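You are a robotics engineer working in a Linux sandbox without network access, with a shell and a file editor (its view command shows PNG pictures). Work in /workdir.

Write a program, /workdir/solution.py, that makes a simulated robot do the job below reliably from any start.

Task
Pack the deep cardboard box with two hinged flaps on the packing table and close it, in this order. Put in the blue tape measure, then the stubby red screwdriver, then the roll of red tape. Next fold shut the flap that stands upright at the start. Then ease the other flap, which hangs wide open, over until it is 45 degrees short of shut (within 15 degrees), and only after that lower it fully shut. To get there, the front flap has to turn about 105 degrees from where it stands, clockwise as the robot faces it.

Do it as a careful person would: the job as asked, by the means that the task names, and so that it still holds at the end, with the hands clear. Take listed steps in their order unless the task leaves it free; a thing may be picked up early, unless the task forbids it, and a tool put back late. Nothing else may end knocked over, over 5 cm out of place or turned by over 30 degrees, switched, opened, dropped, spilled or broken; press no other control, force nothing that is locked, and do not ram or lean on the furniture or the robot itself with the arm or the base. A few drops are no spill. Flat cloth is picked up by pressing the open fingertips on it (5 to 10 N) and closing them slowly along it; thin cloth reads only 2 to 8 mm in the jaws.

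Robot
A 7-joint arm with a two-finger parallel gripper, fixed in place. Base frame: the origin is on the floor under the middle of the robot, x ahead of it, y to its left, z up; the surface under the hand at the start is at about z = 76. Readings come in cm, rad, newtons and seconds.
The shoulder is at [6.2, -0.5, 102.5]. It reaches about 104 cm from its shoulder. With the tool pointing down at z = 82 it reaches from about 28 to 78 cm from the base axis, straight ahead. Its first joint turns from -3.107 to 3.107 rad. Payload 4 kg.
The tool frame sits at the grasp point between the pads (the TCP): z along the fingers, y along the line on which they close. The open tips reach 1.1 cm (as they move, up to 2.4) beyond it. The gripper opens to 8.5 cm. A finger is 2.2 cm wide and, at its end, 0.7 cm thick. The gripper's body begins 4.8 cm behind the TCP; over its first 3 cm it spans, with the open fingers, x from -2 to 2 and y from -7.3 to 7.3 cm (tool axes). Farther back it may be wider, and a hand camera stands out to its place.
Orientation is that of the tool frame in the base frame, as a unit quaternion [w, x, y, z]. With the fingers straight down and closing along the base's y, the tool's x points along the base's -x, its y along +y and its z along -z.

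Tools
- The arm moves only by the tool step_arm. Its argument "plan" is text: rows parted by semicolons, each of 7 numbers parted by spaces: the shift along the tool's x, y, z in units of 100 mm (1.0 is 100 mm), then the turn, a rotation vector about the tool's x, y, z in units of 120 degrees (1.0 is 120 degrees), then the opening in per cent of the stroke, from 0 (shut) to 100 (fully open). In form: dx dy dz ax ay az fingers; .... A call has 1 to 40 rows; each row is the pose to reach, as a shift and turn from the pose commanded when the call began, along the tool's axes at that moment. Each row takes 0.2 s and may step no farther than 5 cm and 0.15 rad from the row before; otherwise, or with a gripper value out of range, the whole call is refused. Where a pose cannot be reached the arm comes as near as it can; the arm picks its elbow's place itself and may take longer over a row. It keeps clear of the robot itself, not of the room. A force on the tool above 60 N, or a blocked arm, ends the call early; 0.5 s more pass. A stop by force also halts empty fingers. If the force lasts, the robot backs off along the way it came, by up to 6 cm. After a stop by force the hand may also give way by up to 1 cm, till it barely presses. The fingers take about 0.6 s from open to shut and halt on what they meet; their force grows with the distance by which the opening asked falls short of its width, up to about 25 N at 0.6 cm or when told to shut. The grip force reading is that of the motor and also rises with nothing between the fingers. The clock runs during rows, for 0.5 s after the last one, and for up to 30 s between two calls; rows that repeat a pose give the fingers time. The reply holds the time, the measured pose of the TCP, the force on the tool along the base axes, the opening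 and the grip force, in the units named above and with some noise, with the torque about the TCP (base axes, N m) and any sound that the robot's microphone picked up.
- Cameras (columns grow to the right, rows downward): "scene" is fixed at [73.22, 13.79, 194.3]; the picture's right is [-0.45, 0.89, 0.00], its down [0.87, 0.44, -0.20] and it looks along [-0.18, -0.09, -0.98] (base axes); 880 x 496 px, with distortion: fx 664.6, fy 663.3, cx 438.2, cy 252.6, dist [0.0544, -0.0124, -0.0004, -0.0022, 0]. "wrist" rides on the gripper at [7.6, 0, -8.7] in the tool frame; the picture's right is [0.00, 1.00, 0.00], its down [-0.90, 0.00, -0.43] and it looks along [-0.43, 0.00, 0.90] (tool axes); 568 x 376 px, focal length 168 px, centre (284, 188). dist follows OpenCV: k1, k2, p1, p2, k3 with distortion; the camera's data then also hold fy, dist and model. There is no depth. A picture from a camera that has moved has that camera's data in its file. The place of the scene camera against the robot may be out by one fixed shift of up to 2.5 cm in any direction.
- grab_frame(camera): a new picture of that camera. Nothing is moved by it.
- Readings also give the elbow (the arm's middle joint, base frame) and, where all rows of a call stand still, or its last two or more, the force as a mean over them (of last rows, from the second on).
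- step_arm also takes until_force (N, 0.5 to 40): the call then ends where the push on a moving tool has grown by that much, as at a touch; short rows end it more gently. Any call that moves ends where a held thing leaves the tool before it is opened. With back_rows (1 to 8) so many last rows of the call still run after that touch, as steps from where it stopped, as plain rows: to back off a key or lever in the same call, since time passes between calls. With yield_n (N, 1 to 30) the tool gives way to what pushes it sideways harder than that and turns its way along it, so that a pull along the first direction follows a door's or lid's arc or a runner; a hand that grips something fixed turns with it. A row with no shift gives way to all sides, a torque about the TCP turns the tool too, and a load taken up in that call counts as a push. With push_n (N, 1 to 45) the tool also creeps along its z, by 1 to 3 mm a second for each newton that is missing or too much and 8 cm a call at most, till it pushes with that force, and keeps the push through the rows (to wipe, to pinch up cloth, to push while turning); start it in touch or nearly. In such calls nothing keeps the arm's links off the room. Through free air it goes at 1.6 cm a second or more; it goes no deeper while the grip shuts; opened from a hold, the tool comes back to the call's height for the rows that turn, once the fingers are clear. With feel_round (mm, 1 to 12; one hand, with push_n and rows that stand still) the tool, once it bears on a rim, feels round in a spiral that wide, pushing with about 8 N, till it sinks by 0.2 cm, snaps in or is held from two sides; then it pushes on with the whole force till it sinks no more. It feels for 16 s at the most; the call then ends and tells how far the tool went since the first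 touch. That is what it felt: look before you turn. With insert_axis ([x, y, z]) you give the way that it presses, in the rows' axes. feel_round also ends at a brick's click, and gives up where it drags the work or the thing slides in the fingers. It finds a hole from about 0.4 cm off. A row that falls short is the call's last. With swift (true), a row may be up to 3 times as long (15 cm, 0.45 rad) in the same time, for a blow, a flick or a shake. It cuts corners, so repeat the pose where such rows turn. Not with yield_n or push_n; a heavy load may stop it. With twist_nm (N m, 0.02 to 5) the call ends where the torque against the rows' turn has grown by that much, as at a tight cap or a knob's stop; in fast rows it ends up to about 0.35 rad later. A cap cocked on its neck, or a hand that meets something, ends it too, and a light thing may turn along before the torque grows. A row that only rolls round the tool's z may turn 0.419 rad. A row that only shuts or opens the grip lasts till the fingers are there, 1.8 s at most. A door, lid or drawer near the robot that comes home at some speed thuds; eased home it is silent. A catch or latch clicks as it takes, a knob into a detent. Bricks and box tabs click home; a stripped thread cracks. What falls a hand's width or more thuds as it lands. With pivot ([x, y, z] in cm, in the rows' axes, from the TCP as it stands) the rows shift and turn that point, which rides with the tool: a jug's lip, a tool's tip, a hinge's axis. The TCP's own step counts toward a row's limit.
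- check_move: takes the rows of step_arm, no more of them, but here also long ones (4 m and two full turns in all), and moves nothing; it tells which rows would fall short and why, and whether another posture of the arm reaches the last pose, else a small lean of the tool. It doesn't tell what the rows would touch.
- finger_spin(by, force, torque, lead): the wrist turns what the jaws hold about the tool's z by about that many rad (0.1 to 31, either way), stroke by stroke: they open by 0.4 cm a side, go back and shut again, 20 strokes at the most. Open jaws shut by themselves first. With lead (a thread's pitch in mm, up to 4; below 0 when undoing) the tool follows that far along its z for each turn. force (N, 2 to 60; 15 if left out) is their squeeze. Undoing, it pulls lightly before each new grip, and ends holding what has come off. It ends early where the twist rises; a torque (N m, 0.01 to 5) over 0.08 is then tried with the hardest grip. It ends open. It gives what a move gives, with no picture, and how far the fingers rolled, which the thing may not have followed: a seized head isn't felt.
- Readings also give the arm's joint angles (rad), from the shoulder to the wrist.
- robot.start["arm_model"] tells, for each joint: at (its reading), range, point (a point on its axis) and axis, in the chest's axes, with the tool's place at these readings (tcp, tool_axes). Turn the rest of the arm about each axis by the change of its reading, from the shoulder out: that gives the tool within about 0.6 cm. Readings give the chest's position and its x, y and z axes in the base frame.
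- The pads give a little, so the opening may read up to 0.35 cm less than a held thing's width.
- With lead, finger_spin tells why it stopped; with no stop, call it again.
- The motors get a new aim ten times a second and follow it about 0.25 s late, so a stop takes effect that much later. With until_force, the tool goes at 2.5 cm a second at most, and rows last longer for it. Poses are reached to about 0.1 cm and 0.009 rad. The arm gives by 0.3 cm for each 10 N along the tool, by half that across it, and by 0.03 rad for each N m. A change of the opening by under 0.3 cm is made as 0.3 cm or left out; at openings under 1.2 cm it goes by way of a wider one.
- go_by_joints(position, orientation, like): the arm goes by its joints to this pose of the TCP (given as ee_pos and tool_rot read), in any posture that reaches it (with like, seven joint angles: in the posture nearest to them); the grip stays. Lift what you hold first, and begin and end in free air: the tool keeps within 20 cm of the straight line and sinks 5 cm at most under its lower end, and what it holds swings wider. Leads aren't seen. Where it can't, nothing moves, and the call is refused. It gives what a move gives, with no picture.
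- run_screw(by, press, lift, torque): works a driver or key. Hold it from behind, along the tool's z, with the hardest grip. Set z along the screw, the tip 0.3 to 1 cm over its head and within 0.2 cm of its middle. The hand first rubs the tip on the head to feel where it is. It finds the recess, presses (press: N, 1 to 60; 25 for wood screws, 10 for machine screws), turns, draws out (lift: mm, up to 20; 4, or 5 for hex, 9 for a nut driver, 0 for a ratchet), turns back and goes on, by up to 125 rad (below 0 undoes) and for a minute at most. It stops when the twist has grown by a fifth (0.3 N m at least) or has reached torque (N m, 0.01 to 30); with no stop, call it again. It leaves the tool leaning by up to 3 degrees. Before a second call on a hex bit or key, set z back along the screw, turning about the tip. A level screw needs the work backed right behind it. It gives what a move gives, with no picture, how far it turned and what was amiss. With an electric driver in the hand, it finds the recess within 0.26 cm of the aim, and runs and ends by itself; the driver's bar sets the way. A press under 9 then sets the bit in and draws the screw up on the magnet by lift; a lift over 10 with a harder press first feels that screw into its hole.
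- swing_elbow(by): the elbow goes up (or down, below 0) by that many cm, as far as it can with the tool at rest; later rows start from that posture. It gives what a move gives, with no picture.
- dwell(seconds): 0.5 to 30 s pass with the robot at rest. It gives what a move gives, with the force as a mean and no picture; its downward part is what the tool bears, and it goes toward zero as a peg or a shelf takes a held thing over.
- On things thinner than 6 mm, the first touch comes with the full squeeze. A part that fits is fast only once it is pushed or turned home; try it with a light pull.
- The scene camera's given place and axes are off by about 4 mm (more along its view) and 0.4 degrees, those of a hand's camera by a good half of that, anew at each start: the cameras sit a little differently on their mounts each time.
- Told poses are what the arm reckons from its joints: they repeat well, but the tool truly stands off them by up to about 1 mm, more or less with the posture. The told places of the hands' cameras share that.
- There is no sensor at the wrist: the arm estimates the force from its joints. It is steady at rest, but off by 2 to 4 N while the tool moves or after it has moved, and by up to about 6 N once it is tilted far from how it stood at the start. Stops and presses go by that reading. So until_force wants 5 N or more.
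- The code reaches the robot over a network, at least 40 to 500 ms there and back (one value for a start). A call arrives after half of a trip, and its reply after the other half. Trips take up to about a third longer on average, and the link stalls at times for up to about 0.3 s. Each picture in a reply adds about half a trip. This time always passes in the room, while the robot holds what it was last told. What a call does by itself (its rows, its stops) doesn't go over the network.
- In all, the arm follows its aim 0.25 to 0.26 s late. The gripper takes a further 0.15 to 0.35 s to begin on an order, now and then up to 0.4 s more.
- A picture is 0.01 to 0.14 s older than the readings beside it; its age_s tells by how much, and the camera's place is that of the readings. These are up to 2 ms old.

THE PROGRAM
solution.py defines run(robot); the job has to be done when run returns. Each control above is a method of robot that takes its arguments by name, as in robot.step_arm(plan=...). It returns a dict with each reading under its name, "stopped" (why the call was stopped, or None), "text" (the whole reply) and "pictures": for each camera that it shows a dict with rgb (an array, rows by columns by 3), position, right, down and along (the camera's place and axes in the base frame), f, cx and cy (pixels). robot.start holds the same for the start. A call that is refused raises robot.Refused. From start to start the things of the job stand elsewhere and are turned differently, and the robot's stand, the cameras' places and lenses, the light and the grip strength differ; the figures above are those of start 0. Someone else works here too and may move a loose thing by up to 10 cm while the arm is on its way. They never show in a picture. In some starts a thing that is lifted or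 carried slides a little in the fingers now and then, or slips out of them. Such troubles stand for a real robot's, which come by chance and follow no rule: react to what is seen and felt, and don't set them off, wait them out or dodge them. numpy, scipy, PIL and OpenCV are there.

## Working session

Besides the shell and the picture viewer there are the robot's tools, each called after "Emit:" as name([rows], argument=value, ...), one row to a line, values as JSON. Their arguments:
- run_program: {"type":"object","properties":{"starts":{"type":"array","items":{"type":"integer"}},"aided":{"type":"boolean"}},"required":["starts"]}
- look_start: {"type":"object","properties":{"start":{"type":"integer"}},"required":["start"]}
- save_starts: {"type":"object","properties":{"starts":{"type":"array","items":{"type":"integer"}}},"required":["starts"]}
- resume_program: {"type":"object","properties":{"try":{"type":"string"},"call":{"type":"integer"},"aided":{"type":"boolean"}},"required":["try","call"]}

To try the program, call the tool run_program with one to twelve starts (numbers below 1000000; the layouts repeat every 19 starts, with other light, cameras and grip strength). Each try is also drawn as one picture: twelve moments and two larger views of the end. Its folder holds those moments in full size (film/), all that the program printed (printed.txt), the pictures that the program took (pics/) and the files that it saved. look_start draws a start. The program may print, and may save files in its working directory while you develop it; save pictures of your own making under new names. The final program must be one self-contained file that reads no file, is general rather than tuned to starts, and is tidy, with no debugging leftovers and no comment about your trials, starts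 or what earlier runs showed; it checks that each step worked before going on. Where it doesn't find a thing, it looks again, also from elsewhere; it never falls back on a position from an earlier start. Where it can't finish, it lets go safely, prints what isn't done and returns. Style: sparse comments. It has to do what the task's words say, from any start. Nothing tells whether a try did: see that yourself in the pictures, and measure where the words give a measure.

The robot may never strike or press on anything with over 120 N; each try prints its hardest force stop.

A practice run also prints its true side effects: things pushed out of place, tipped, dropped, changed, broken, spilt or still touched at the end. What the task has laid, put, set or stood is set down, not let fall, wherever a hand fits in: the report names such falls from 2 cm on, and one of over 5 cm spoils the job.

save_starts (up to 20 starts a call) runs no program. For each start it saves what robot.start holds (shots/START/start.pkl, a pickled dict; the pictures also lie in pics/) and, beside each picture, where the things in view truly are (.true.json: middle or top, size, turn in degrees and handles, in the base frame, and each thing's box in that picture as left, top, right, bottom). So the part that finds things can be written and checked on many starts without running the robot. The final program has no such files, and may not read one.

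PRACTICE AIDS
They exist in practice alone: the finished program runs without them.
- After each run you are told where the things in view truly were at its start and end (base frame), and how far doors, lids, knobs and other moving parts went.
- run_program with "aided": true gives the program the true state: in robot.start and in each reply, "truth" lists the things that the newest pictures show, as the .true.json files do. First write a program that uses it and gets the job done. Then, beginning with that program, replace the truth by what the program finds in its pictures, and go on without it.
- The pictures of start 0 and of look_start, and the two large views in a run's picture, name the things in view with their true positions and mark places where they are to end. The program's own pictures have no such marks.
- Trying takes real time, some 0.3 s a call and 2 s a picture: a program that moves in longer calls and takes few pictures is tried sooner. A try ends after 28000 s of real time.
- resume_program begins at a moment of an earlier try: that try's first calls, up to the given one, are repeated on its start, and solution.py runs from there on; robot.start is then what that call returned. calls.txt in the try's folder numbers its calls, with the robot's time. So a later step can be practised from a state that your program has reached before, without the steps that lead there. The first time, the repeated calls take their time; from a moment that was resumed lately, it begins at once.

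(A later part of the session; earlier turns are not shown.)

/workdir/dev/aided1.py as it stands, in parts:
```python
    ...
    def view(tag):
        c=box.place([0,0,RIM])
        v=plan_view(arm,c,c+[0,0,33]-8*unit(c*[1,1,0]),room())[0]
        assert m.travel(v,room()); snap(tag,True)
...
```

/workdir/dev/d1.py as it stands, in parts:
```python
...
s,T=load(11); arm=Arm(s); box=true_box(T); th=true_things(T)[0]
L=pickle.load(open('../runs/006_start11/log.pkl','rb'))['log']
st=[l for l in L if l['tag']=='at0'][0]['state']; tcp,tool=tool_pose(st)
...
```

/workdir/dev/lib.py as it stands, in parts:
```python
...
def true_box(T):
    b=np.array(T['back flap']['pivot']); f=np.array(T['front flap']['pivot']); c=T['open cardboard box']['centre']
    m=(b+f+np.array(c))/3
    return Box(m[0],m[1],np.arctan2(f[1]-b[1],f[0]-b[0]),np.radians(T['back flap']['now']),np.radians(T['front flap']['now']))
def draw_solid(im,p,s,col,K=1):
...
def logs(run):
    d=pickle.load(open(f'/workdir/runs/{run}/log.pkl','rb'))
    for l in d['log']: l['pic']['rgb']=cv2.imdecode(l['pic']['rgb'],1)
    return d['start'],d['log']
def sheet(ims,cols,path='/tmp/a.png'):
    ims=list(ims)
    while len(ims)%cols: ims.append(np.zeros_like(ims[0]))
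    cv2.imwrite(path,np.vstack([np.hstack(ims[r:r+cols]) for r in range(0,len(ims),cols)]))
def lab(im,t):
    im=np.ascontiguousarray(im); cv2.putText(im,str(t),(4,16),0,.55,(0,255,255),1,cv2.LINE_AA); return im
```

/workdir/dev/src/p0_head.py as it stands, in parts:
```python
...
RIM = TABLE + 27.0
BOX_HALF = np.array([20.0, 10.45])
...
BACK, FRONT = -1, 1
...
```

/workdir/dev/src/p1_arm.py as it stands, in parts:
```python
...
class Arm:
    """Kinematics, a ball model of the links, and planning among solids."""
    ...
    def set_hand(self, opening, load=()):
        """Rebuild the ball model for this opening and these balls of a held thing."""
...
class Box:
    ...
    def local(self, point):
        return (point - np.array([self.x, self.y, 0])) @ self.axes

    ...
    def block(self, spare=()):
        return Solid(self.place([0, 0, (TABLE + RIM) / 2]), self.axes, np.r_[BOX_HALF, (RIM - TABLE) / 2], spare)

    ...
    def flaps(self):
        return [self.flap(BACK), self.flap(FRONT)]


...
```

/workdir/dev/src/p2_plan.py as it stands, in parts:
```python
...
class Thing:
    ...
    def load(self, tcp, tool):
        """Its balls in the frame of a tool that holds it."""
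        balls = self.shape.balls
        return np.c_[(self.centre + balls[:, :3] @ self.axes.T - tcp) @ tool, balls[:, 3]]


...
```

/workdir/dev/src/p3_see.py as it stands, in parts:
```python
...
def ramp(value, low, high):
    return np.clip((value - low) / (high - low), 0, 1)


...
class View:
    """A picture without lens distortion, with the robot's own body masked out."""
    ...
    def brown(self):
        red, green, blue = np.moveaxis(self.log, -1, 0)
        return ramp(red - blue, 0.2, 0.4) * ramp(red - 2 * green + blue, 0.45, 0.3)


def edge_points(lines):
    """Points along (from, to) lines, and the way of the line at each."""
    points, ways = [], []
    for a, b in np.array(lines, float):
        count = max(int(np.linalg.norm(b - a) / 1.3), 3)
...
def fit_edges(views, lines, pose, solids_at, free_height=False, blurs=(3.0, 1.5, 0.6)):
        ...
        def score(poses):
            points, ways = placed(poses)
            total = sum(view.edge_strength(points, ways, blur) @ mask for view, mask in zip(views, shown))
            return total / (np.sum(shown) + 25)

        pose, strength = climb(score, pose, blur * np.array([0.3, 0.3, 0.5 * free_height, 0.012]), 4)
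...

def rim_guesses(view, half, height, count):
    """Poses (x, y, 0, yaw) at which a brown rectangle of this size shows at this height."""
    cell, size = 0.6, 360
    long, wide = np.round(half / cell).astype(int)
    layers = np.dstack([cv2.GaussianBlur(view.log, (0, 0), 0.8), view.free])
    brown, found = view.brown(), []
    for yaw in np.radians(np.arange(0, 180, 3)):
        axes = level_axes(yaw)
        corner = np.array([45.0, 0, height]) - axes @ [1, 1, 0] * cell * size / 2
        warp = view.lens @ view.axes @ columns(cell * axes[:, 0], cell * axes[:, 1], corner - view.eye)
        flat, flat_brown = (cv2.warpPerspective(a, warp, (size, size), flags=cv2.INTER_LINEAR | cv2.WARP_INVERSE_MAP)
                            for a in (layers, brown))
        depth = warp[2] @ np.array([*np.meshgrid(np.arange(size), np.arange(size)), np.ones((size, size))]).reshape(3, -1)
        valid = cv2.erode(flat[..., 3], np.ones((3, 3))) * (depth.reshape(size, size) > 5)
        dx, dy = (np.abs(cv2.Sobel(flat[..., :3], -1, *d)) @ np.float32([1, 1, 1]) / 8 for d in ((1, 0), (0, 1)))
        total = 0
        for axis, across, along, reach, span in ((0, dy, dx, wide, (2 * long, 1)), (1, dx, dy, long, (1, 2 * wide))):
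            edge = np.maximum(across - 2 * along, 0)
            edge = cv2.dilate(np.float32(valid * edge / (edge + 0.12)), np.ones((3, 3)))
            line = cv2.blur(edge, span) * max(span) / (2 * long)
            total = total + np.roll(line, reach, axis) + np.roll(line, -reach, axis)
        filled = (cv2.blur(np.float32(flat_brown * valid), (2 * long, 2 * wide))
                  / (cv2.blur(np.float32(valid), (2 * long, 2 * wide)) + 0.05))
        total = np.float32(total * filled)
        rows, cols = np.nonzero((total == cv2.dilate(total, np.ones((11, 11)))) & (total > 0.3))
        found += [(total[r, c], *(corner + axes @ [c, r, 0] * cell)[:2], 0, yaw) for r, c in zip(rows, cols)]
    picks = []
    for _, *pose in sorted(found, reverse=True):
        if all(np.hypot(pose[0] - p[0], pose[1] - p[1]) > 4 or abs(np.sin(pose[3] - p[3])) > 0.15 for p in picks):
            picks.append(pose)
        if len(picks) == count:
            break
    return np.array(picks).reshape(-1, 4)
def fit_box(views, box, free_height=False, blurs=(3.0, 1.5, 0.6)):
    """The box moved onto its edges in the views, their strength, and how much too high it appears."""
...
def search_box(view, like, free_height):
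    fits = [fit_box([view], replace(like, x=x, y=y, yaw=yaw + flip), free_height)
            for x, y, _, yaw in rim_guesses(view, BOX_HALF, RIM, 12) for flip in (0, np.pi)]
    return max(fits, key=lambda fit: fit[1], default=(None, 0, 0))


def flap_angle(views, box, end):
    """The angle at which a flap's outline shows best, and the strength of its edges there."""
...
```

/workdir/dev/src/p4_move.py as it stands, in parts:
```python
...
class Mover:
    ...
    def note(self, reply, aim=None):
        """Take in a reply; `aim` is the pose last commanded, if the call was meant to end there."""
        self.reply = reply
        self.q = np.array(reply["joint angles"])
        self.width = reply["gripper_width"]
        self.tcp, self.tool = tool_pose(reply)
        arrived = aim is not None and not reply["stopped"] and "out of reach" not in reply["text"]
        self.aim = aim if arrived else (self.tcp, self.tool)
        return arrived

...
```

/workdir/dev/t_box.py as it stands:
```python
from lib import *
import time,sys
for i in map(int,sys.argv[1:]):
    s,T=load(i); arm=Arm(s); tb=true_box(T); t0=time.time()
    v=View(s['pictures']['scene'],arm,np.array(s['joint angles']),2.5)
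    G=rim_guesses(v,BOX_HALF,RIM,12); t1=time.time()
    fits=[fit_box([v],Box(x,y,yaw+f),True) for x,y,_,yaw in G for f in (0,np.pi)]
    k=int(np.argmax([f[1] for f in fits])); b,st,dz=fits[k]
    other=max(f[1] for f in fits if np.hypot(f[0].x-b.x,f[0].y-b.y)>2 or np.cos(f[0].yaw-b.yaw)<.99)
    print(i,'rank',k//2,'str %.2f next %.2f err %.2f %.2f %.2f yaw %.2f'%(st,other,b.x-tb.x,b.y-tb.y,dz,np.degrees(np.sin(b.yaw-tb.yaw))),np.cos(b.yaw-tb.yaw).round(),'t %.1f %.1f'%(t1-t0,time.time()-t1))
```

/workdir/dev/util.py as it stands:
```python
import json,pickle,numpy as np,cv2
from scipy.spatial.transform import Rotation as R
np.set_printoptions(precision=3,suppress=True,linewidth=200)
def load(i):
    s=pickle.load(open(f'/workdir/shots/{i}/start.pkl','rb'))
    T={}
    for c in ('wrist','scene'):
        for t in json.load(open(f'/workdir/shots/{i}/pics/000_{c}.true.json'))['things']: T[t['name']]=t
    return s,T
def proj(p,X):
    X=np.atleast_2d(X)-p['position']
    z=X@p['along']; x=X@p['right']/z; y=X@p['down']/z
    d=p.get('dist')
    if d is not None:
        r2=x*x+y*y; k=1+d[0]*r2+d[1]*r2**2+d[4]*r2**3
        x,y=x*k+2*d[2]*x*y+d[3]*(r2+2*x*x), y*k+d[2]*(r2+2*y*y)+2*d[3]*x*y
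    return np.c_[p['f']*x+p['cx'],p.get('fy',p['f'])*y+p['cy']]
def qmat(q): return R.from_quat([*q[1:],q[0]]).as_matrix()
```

View /tmp/a.png

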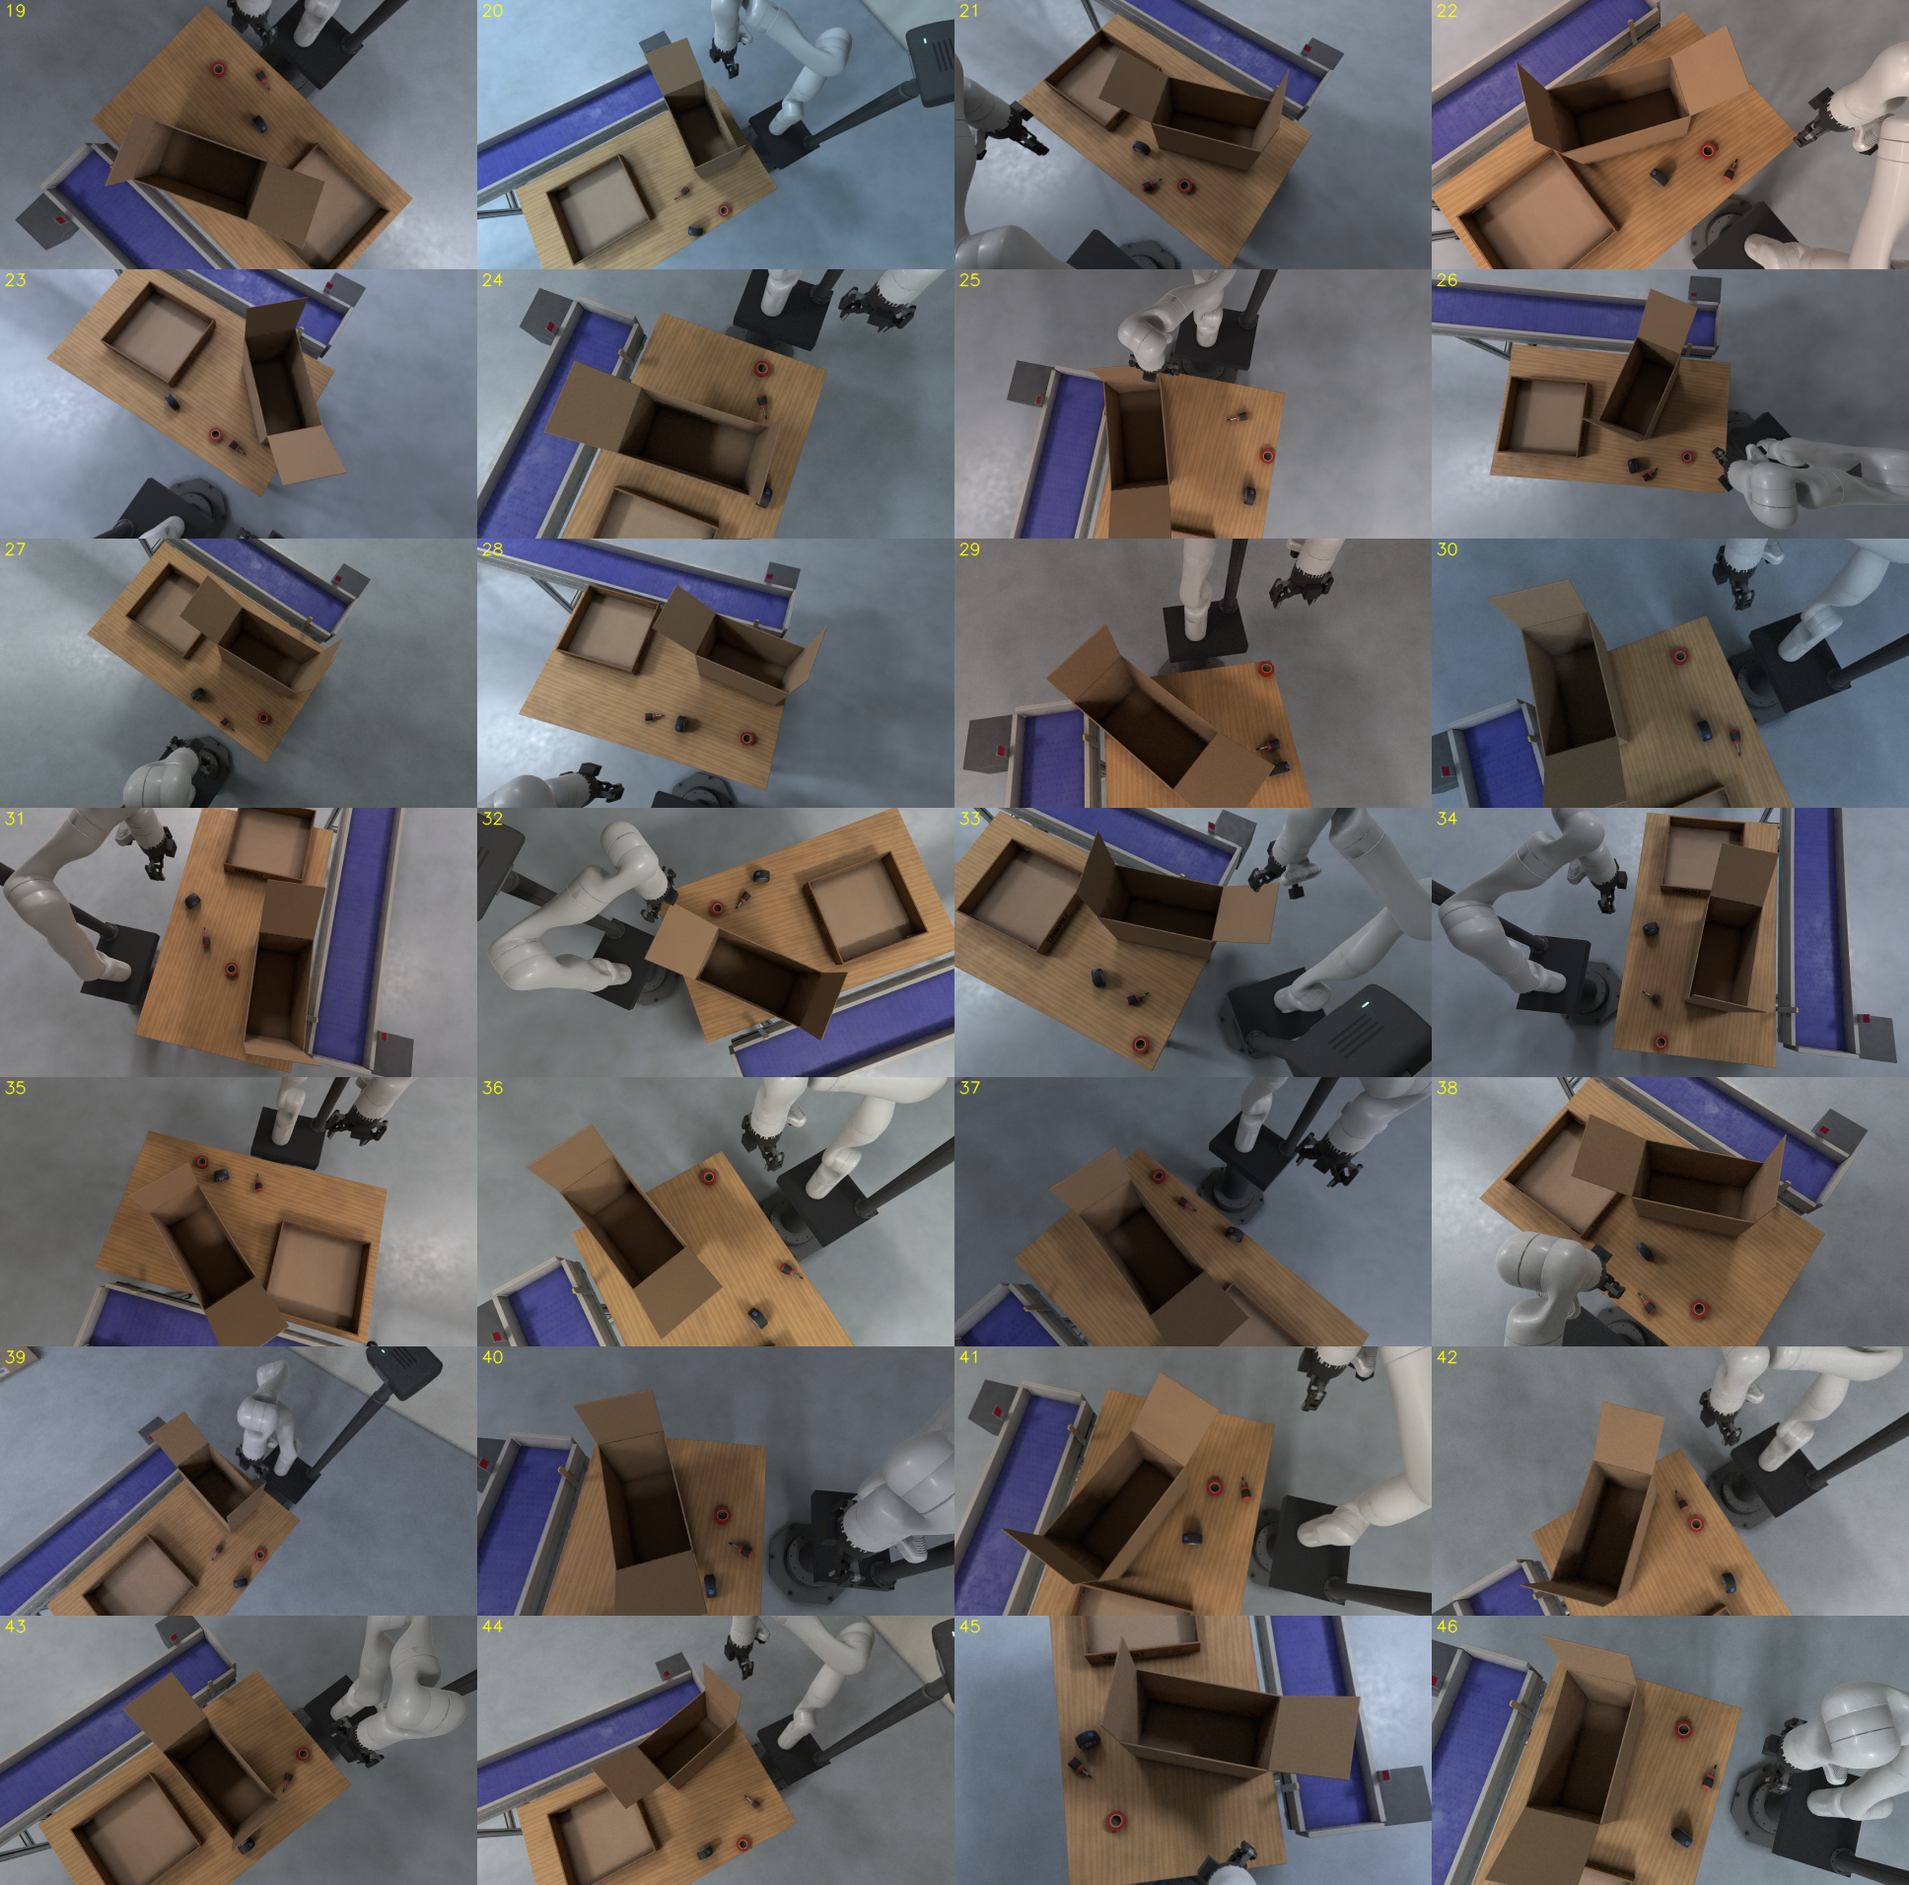

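```bash
cd /workdir/dev; export OMP_NUM_THREADS=1; python - <<'E'
import re
s=open('src/p3_see.py').read()
s=s.replace('''        return ramp(red - blue, 0.2, 0.4) * ramp(red - 2 * green + blue, 0.45, 0.3)
''','''        return ramp(red - blue, 0.2, 0.4) * ramp(red - 2 * green + blue, 0.45, 0.3)

    def shaded_brown(self):
        brown, red = self.brown(), self.log[..., 0]
        lit = np.percentile(red[brown >= 0.8 * brown.max()], 75)
        return brown * ramp(lit - red, -0.1, 0.9)
''')
s=s.replace('''def rim_guesses(view, half, height, count):
    """Poses (x, y, 0, yaw) at which a brown rectangle of this size shows at this height."""''','''def rim_guesses(view, half, height, fill, count):
    """Poses (x, y, 0, yaw) at which a rectangle of this size shows at this height, filled with `fill`."""''')
s=s.replace("    brown, found = view.brown(), []\n","    found = []\n")
s=s.replace("flat, flat_brown = (","flat, flat_fill = (").replace("for a in (layers, brown))","for a in (layers, fill))").replace("flat_brown * valid","flat_fill * valid")
s=s.replace("(total > 0.3)","(total > 0.15)")
s=s.replace("            return total / (np.sum(shown) + 25)\n","            return total / (np.sum(shown) + 25) - (np.abs(poses[:, 2]) > 3.5)\n")
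s=s.replace("rim_guesses(view, BOX_HALF, RIM, 12)","rim_guesses(view, BOX_HALF, RIM, view.shaded_brown(), 8)")
open('src/p3_see.py','w').write(s)
t=open('t_box.py').read().replace("RIM,12)","RIM,v.shaded_brown(),8)")
open('t_box.py','w').write(t)
E
python t_box.py $(seq 0 37) > /tmp/o1 & python t_box.py $(seq 38 75) > /tmp/o2; wait; cat /tmp/o1 /tmp/o2
```

```text
0 rank 2 str 0.53 next 0.40 err 1.53 -1.74 -0.66 yaw -0.47 1.0 t 0.5 0.3
1 rank 2 str 0.58 next 0.47 err 0.59 -2.19 -1.50 yaw 0.26 1.0 t 0.5 0.4
2 rank 0 str 0.56 next 0.52 err 0.45 -1.00 -1.20 yaw -0.51 1.0 t 0.5 0.3
3 rank 0 str 0.61 next 0.43 err 0.33 1.76 -1.46 yaw -0.08 1.0 t 0.5 0.3
4 rank 0 str 0.59 next 0.46 err -0.00 1.19 -1.27 yaw 0.25 1.0 t 0.5 0.3
5 rank 6 str 0.58 next 0.36 err 0.29 -1.76 0.13 yaw -0.53 1.0 t 0.5 0.4
6 rank 1 str 0.57 next 0.42 err 0.68 -1.27 -1.26 yaw -0.54 1.0 t 0.5 0.3
7 rank 3 str 0.64 next 0.44 err -1.89 -0.88 -0.81 yaw 0.22 1.0 t 0.5 0.3
8 rank 2 str 0.51 next 0.36 err -1.03 1.02 -1.50 yaw 0.11 1.0 t 0.5 0.4
9 rank 0 str 0.55 next 0.50 err -0.43 2.17 -1.78 yaw -0.61 1.0 t 0.5 0.3
10 rank 2 str 0.59 next 0.40 err -0.56 2.13 -1.46 yaw -0.36 1.0 t 0.5 0.4
11 rank 4 str 0.52 next 0.34 err 0.58 -1.36 -0.77 yaw 0.05 1.0 t 0.5 0.3
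12 rank 7 str 0.54 next 0.47 err 0.21 1.70 -1.41 yaw 0.59 1.0 t 0.5 0.4
13 rank 0 str 0.66 next 0.42 err -1.26 -1.51 -2.33 yaw -0.28 1.0 t 0.5 0.3
14 rank 1 str 0.63 next 0.40 err 0.55 -0.71 -1.82 yaw 0.35 1.0 t 0.5 0.3
15 rank 2 str 0.57 next 0.38 err -1.52 -1.31 -1.82 yaw -0.14 1.0 t 0.5 0.3
16 rank 0 str 0.41 next 0.34 err -1.82 0.81 -2.68 yaw -0.39 1.0 t 0.5 0.3
17 rank 5 str 0.55 next 0.47 err 0.26 2.76 -1.39 yaw -0.55 1.0 t 0.5 0.4
18 rank 3 str 0.46 next 0.44 err 0.31 -1.90 -2.01 yaw 0.09 1.0 t 0.5 0.3
19 rank 2 str 0.51 next 0.40 err -1.42 0.72 -1.09 yaw -0.36 1.0 t 0.5 0.3
20 rank 1 str 0.55 next 0.50 err -1.36 1.65 -1.41 yaw 0.68 1.0 t 0.5 0.4
21 rank 7 str 0.64 next 0.44 err 0.66 1.16 -1.14 yaw -0.13 1.0 t 0.5 0.3
22 rank 0 str 0.60 next 0.41 err 1.48 -2.05 0.11 yaw -0.22 1.0 t 0.5 0.3
23 rank 0 str 0.60 next 0.36 err 1.84 1.20 -2.91 yaw 0.30 1.0 t 0.5 0.4
24 rank 5 str 0.55 next 0.37 err -1.33 -0.27 -0.53 yaw -0.31 1.0 t 0.5 0.3
25 rank 0 str 0.58 next 0.39 err 0.69 -0.29 -2.04 yaw -0.29 1.0 t 0.5 0.4
26 rank 2 str 0.65 next 0.46 err -2.62 -0.51 -1.07 yaw 0.08 1.0 t 0.5 0.3
27 rank 0 str 0.52 next 0.33 err -0.40 -1.57 -1.46 yaw 0.13 1.0 t 0.5 0.3
28 rank 7 str 0.56 next 0.35 err -1.62 0.19 -0.90 yaw 0.45 1.0 t 0.5 0.3
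29 rank 2 str 0.55 next 0.51 err -2.04 0.19 -1.48 yaw 0.15 1.0 t 0.5 0.3
30 rank 2 str 0.57 next 0.35 err -1.03 -1.50 -1.20 yaw -0.18 1.0 t 0.5 0.3
31 rank 3 str 0.53 next 0.42 err 1.63 0.45 -1.09 yaw 0.91 1.0 t 0.5 0.3
32 rank 2 str 0.63 next 0.44 err 1.16 -1.78 -2.04 yaw 0.06 1.0 t 0.5 0.3
33 rank 2 str 0.59 next 0.52 err -0.55 -2.91 -1.99 yaw 0.24 1.0 t 0.5 0.3
34 rank 0 str 0.59 next 0.40 err 1.15 -0.72 -1.37 yaw 0.29 1.0 t 0.5 0.3
35 rank 0 str 0.47 next 0.38 err -1.35 -2.22 -2.77 yaw -0.21 1.0 t 0.4 0.3
36 rank 3 str 0.56 next 0.33 err 0.72 0.68 -0.54 yaw 0.30 1.0 t 0.5 0.3
37 rank 3 str 0.47 next 0.36 err -0.51 -2.34 -1.52 yaw 0.12 1.0 t 0.4 0.3
38 rank 3 str 0.58 next 0.39 err 1.61 -0.93 -1.37 yaw -0.01 1.0 t 0.5 0.3
39 rank 6 str 0.54 next 0.39 err 0.69 1.19 -1.41 yaw 0.26 1.0 t 0.5 0.4
40 rank 7 str 0.60 next 0.46 err -0.38 1.14 -1.27 yaw -0.30 1.0 t 0.5 0.4
41 rank 0 str 0.50 next 0.39 err 0.57 0.77 -1.65 yaw 0.02 1.0 t 0.5 0.3
42 rank 2 str 0.55 next 0.42 err 2.19 -1.42 -1.46 yaw -0.22 1.0 t 0.5 0.3
43 rank 1 str 0.56 next 0.36 err 0.96 -1.07 -1.76 yaw 0.63 1.0 t 0.5 0.3
44 rank 2 str 0.59 next 0.51 err -0.04 1.06 -1.09 yaw -0.10 1.0 t 0.5 0.3
45 rank 0 str 0.59 next 0.43 err 0.58 1.60 -1.74 yaw 0.32 1.0 t 0.5 0.3
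46 rank 3 str 0.48 next 0.35 err 2.11 0.76 -1.35 yaw 0.31 1.0 t 0.5 0.3
47 rank 0 str 0.49 next 0.37 err -2.24 -2.10 -2.61 yaw -0.51 1.0 t 0.5 0.3
48 rank 0 str 0.61 next 0.39 err 1.19 0.09 -0.30 yaw -0.23 1.0 t 0.5 0.3
49 rank 3 str 0.55 next 0.35 err -0.05 -0.79 -1.05 yaw -0.47 1.0 t 0.5 0.4
50 rank 3 str 0.51 next 0.35 err 1.90 -0.22 -0.28 yaw 0.26 1.0 t 0.5 0.4
51 rank 1 str 0.61 next 0.45 err -0.54 0.63 -0.94 yaw -0.15 1.0 t 0.5 0.4
52 rank 1 str 0.55 next 0.48 err 3.50 3.39 -1.99 yaw 0.38 -1.0 t 0.5 0.3
53 rank 3 str 0.52 next 0.44 err 1.68 -0.62 -1.72 yaw 0.06 1.0 t 0.5 0.3
54 rank 0 str 0.59 next 0.38 err 0.58 1.47 -1.09 yaw 0.18 1.0 t 0.5 0.3
55 rank 6 str 0.58 next 0.46 err 1.13 0.99 -0.11 yaw -0.30 1.0 t 0.5 0.4
56 rank 3 str 0.56 next 0.42 err -1.37 -0.53 -2.04 yaw 0.47 1.0 t 0.5 0.3
57 rank 4 str 0.62 next 0.47 err 0.83 -1.84 -1.22 yaw -0.08 1.0 t 0.5 0.3
58 rank 0 str 0.60 next 0.43 err 0.71 -1.55 -1.20 yaw 0.21 1.0 t 0.5 0.3
59 rank 0 str 0.52 next 0.36 err 0.07 1.54 -1.37 yaw 0.34 1.0 t 0.4 0.3
60 rank 3 str 0.56 next 0.42 err 1.64 -0.91 -0.94 yaw 0.18 1.0 t 0.4 0.3
61 rank 0 str 0.60 next 0.53 err 1.54 -2.54 -1.73 yaw -0.43 1.0 t 0.5 0.3
62 rank 1 str 0.62 next 0.41 err 1.40 1.08 -0.75 yaw -0.42 1.0 t 0.5 0.3
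63 rank 0 str 0.53 next 0.46 err -0.69 1.68 -1.07 yaw -0.37 1.0 t 0.5 0.3
64 rank 3 str 0.65 next 0.43 err 1.04 0.12 -0.75 yaw 0.11 1.0 t 0.5 0.3
65 rank 3 str 0.50 next 0.38 err 1.91 -0.88 -1.87 yaw -0.13 1.0 t 0.5 0.3
66 rank 1 str 0.58 next 0.36 err -1.31 -0.56 -1.73 yaw 0.24 1.0 t 0.5 0.3
67 rank 0 str 0.56 next 0.36 err 2.00 -0.29 -0.96 yaw -0.44 1.0 t 0.5 0.3
68 rank 5 str 0.50 next 0.46 err 1.30 -3.13 -0.73 yaw 0.02 1.0 t 0.4 0.3
69 rank 0 str 0.51 next 0.36 err -1.42 0.76 -0.49 yaw -0.15 1.0 t 0.5 0.3
70 rank 2 str 0.58 next 0.31 err -0.79 2.32 -1.95 yaw 0.35 1.0 t 0.5 0.3
71 rank 0 str 0.60 next 0.44 err 0.58 1.71 -1.65 yaw -0.19 1.0 t 0.4 0.3
72 rank 3 str 0.59 next 0.39 err -0.56 0.48 -1.05 yaw -0.22 1.0 t 0.5 0.3
73 rank 0 str 0.53 next 0.32 err -0.03 2.22 -3.43 yaw 0.34 1.0 t 0.4 0.3
74 rank 6 str 0.59 next 0.42 err 2.18 -0.09 -1.97 yaw -0.27 1.0 t 0.5 0.3
75 rank 1 str 0.52 next 0.41 err 0.76 -2.32 -1.31 yaw 0.07 1.0 t 0.5 0.3
```

```bash
cd /workdir/dev; export OMP_NUM_THREADS=1; cat > t_box2.py <<'E'
from lib import *
ims=[]
rng=np.random.default_rng(0)
for run in ('005_start0','006_start13','006_start11','006_start6','006_start5'):
    s,L=logs(run); arm=Arm(s)
    for l in L:
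        if l['cam']=='wrist' and l['tag'] in('box','flap'):
            tb=true_box(l['truth']); arm.set_hand(l['state']['gripper_width'])
            v=View(l['pic'],arm,np.array(l['state']['joint angles']),0.6)
            out=[]
            for k in range(3):
                g=replace(tb,x=tb.x+rng.normal()*1.5,y=tb.y+rng.normal()*1.5,yaw=tb.yaw+rng.normal()*.01)
                b,st,dz=fit_box([v],g,False,(6,3,1.5,.6))
                e=tb.local(np.array([b.x,b.y,0]))
                out.append('%.2f %.2f %.2fdeg s%.2f'%(e[0],e[1],np.degrees(b.yaw-tb.yaw),st))
            fa=[flap_angle([v],b,e) for e in (BACK,FRONT)]
            print(run,l['tag'],out,'dz %.2f'%fit_box([v],b,True,(1.5,.6))[2],[(round(np.degrees(a),1),round(s_,2)) for a,s_ in fa],np.degrees([tb.back,tb.front]))
            if run in('005_start0','006_start13') :
                im=cv2.resize((l['pic']['rgb'][...,::-1]*(0.5+0.5*v.free[...,None])).astype(np.uint8),None,fx=1.5,fy=1.5)
                im=np.clip(im*1.5,0,255).astype(np.uint8)
                for so in [tb.block()]+tb.flaps(): draw_solid(im,l['pic'],so,(0,255,0),1.5)
                ims.append(im)
sheet(ims,2)
E
python t_box2.py
```

```text
005_start0 box ['1.10 -0.30 -0.02deg s0.47', '0.89 -0.25 -0.05deg s0.48', '0.08 -0.21 -0.02deg s0.47'] dz 0.41 [(np.float64(93.0), np.float64(0.43)), (np.float64(146.0), np.float64(0.46))] [ 90.  150.3]
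005_start0 flap ['-0.27 -0.29 0.18deg s0.50', '-0.27 -0.31 0.24deg s0.50', '-0.25 -0.29 0.21deg s0.50'] dz 0.04 [(np.float64(-1.0), np.float64(0.6)), (np.float64(145.0), np.float64(0.43))] [  0.2 150.5]
005_start0 flap ['-0.16 -0.28 0.52deg s0.48', '-0.15 -0.29 0.49deg s0.48', '-0.16 -0.27 0.58deg s0.48'] dz 0.38 [(np.float64(-1.0), np.float64(0.55)), (np.float64(46.0), np.float64(0.48))] [ 0.  45.3]
005_start0 flap ['-0.32 -0.35 0.07deg s0.48', '-0.31 -0.36 0.09deg s0.48', '-0.32 -0.35 0.02deg s0.48'] dz 0.43 [(np.float64(-2.0), np.float64(0.59)), (np.float64(-1.0), np.float64(0.58))] [-0.   0.1]
006_start13 box ['0.20 -0.16 0.50deg s0.50', '0.19 -0.14 0.48deg s0.50', '0.20 -0.14 0.46deg s0.50'] dz -0.19 [(np.float64(88.0), np.float64(0.33)), (np.float64(155.0), np.float64(0.34))] [ 90.  150.3]
006_start13 flap ['0.04 -0.11 0.25deg s0.46', '0.05 -0.12 0.23deg s0.46', '0.03 -0.08 0.27deg s0.46'] dz 0.11 [(np.float64(1.0), np.float64(0.54)), (np.float64(149.0), np.float64(0.26))] [  0.3 150.6]
006_start13 flap ['-0.06 -0.10 0.07deg s0.57', '-0.08 -0.09 0.08deg s0.57', '-0.07 -0.10 0.09deg s0.57'] dz 0.15 [(np.float64(-1.0), np.float64(0.58)), (np.float64(45.0), np.float64(0.65))] [ 0.1 45.2]
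006_start13 flap ['-0.20 -0.15 -0.33deg s0.47', '-0.18 -0.17 -0.26deg s0.47', '-0.18 -0.18 -0.20deg s0.47'] dz 0.15 [(np.float64(-2.0), np.float64(0.58)), (np.float64(1.0), np.float64(0.46))] [-0.   0.4]
006_start11 box ['0.05 -0.03 0.09deg s0.56', '0.05 -0.03 0.10deg s0.56', '0.05 -0.04 0.11deg s0.56'] dz -0.04 [(np.float64(90.0), np.float64(0.46)), (np.float64(150.0), np.float64(0.52))] [ 90.  150.3]
006_start6 box ['-0.10 0.12 -0.01deg s0.54', '-0.11 0.12 -0.03deg s0.54', '-0.10 0.12 -0.01deg s0.54'] dz -0.07 [(np.float64(90.0), np.float64(0.58)), (np.float64(52.0), np.float64(0.43))] [ 90.  150.3]
006_start5 box ['-0.03 0.29 -0.09deg s0.51', '-0.02 0.29 -0.05deg s0.51', '-0.03 0.29 -0.10deg s0.51'] dz 0.04 [(np.float64(90.0), np.float64(0.55)), (np.float64(150.0), np.float64(0.49))] [ 90.  150.3]
006_start5 flap ['0.00 0.45 -0.08deg s0.56', '0.03 0.45 -0.02deg s0.56', '0.02 0.44 -0.03deg s0.56'] dz 0.07 [(np.float64(-2.0), np.float64(0.59)), (np.float64(150.0), np.float64(0.49))] [  0.  150.7]
```

View /tmp/a.png

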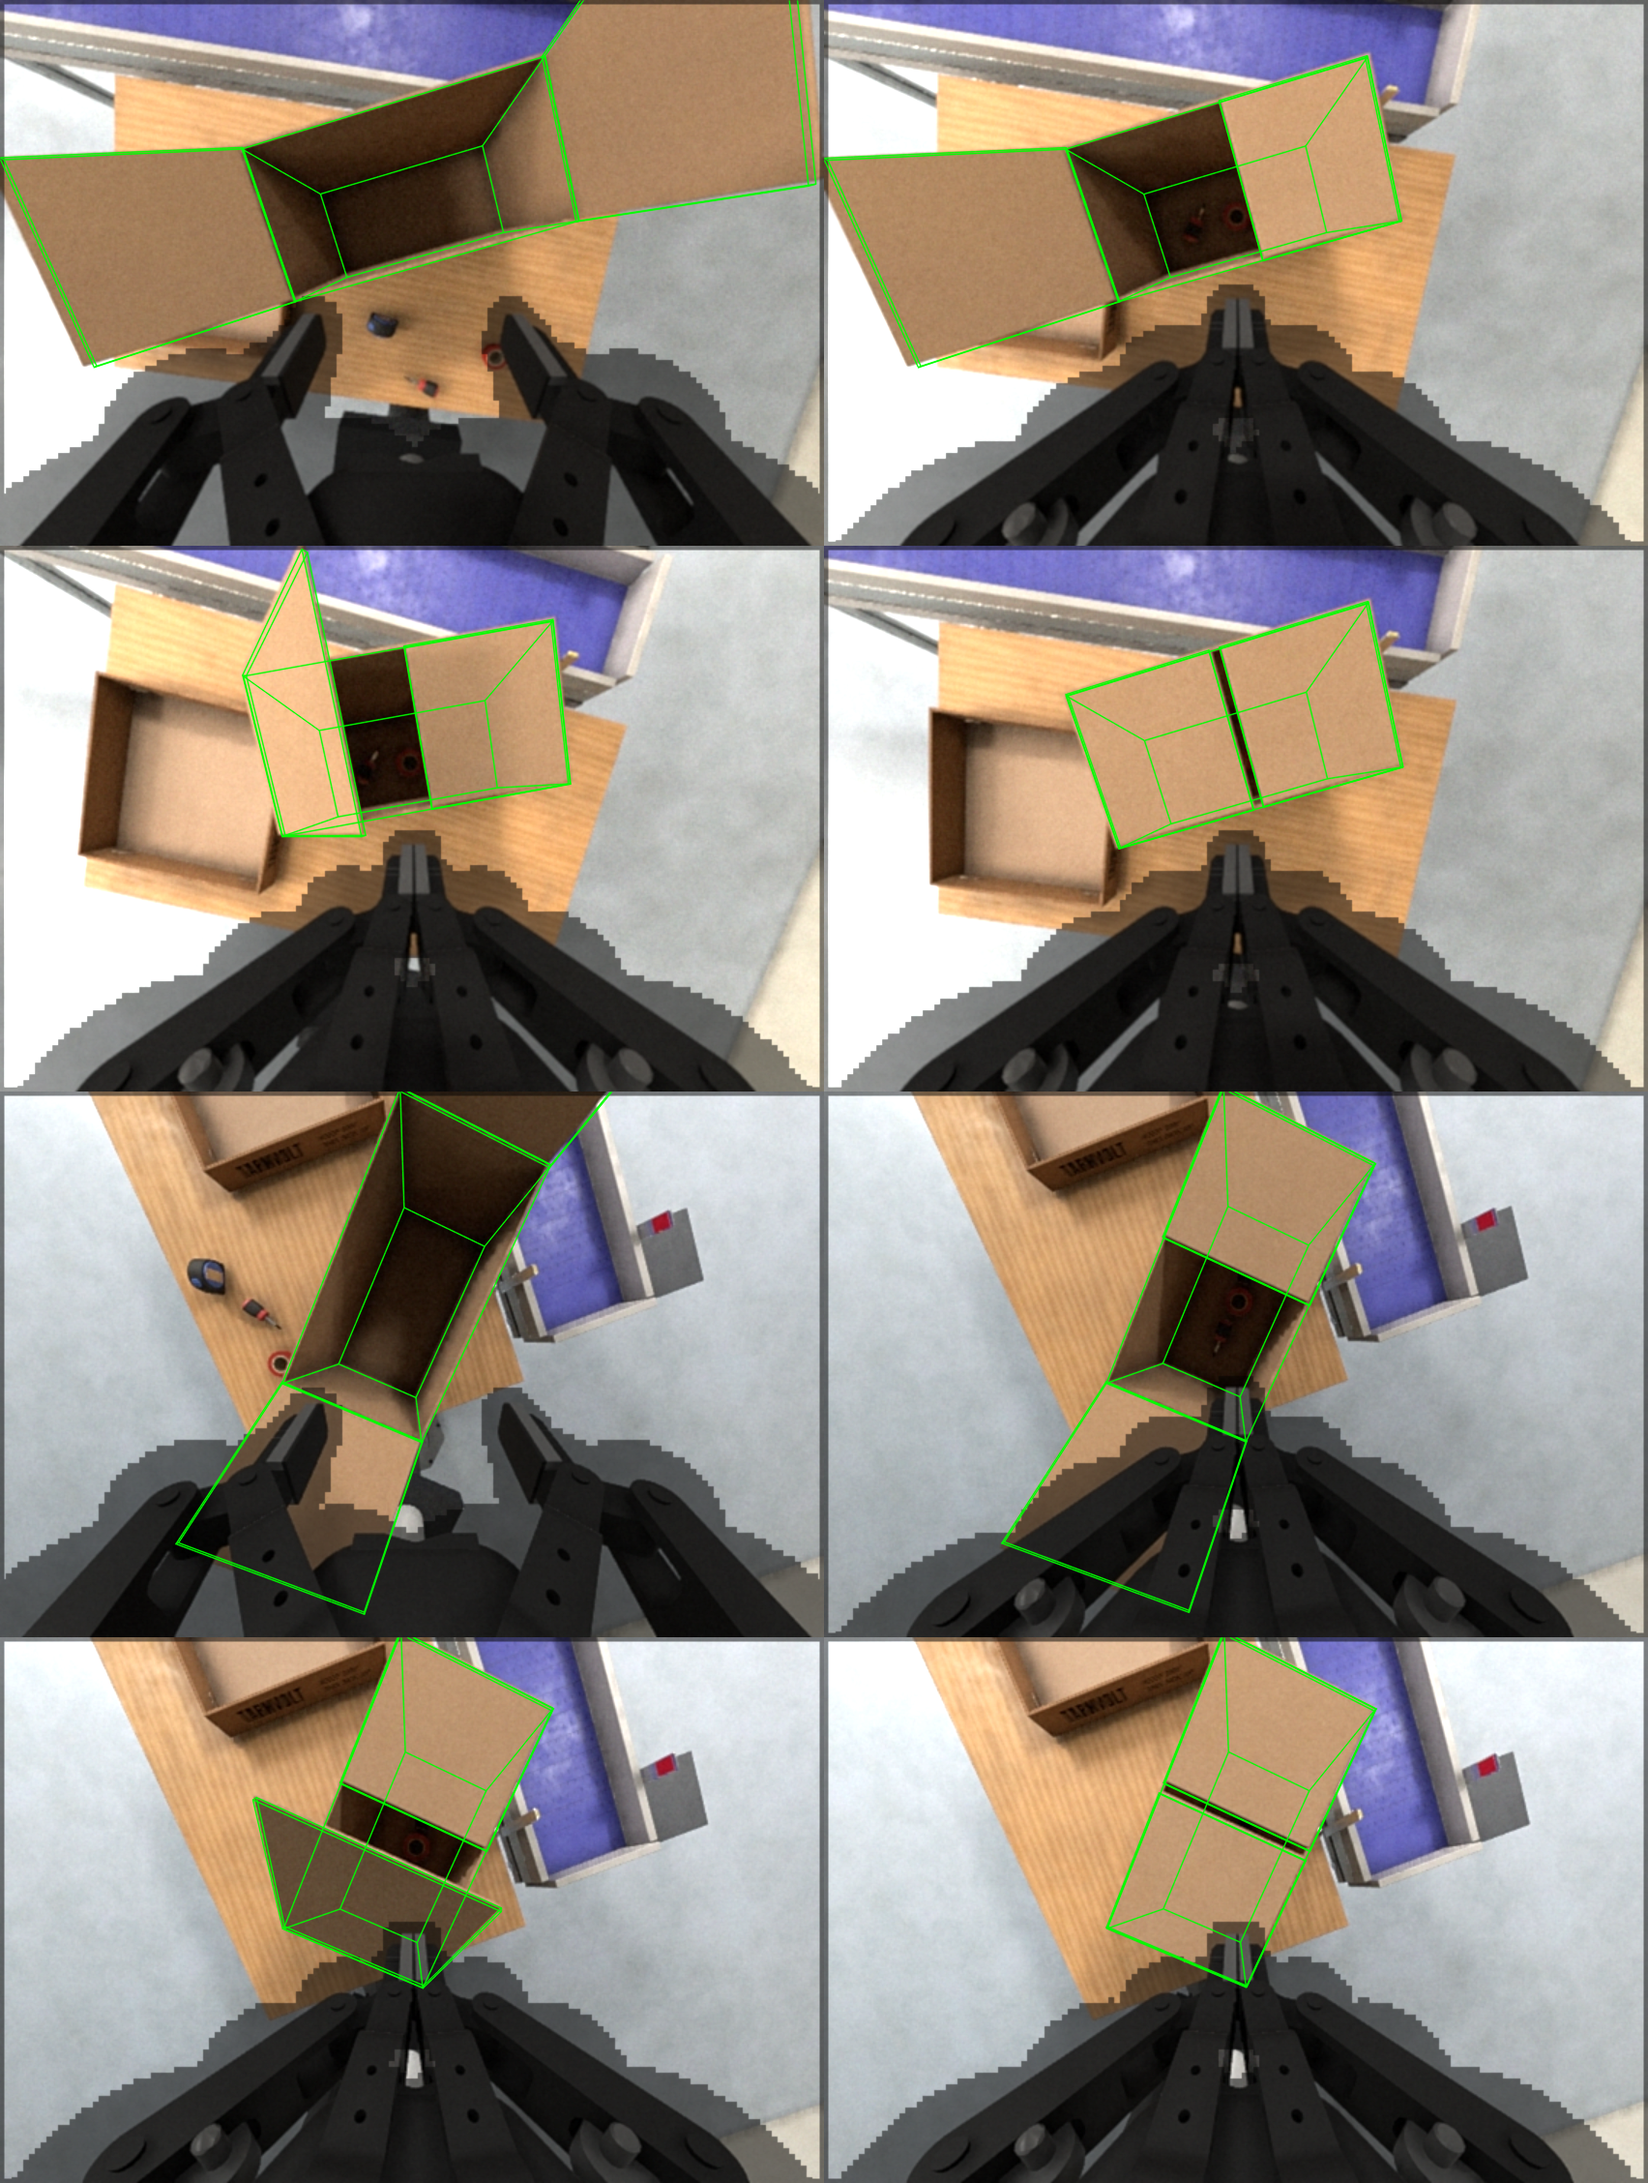

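```bash
cd /workdir/dev; export OMP_NUM_THREADS=1; cat > d3.py <<'E'
from lib import *
ims=[]
for run in ('005_start0','006_start13','006_start11','006_start6','006_start5'):
    s,L=logs(run)
    for l in L:
        if l['cam']=='wrist' and l['tag'][:-1] in('pre','at'):
            ims.append(lab(l['pic']['rgb'][60:330,124:444,::-1].copy(),run[4:]+' '+l['tag']))
sheet(ims,6)
ims=[]
for i in range(0,76,2):
    s,T=load(i); p=s['pictures']['scene']
    for n in ('tape measure','stubby screwdriver','insulating tape'):
        if n not in T: ims.append(np.zeros((160,160,3),np.uint8)); continue
        u=proj(p,np.array(T[n]['centre']))[0]
        ims.append(lab(cv2.resize(cv2.getRectSubPix(p['rgb'][...,::-1].copy(),(64,64),tuple(map(float,u))),(160,160),interpolation=cv2.INTER_CUBIC),i))
sheet(ims,12,'/tmp/b.png')
E
python d3.py
```

```text
(no output)
```

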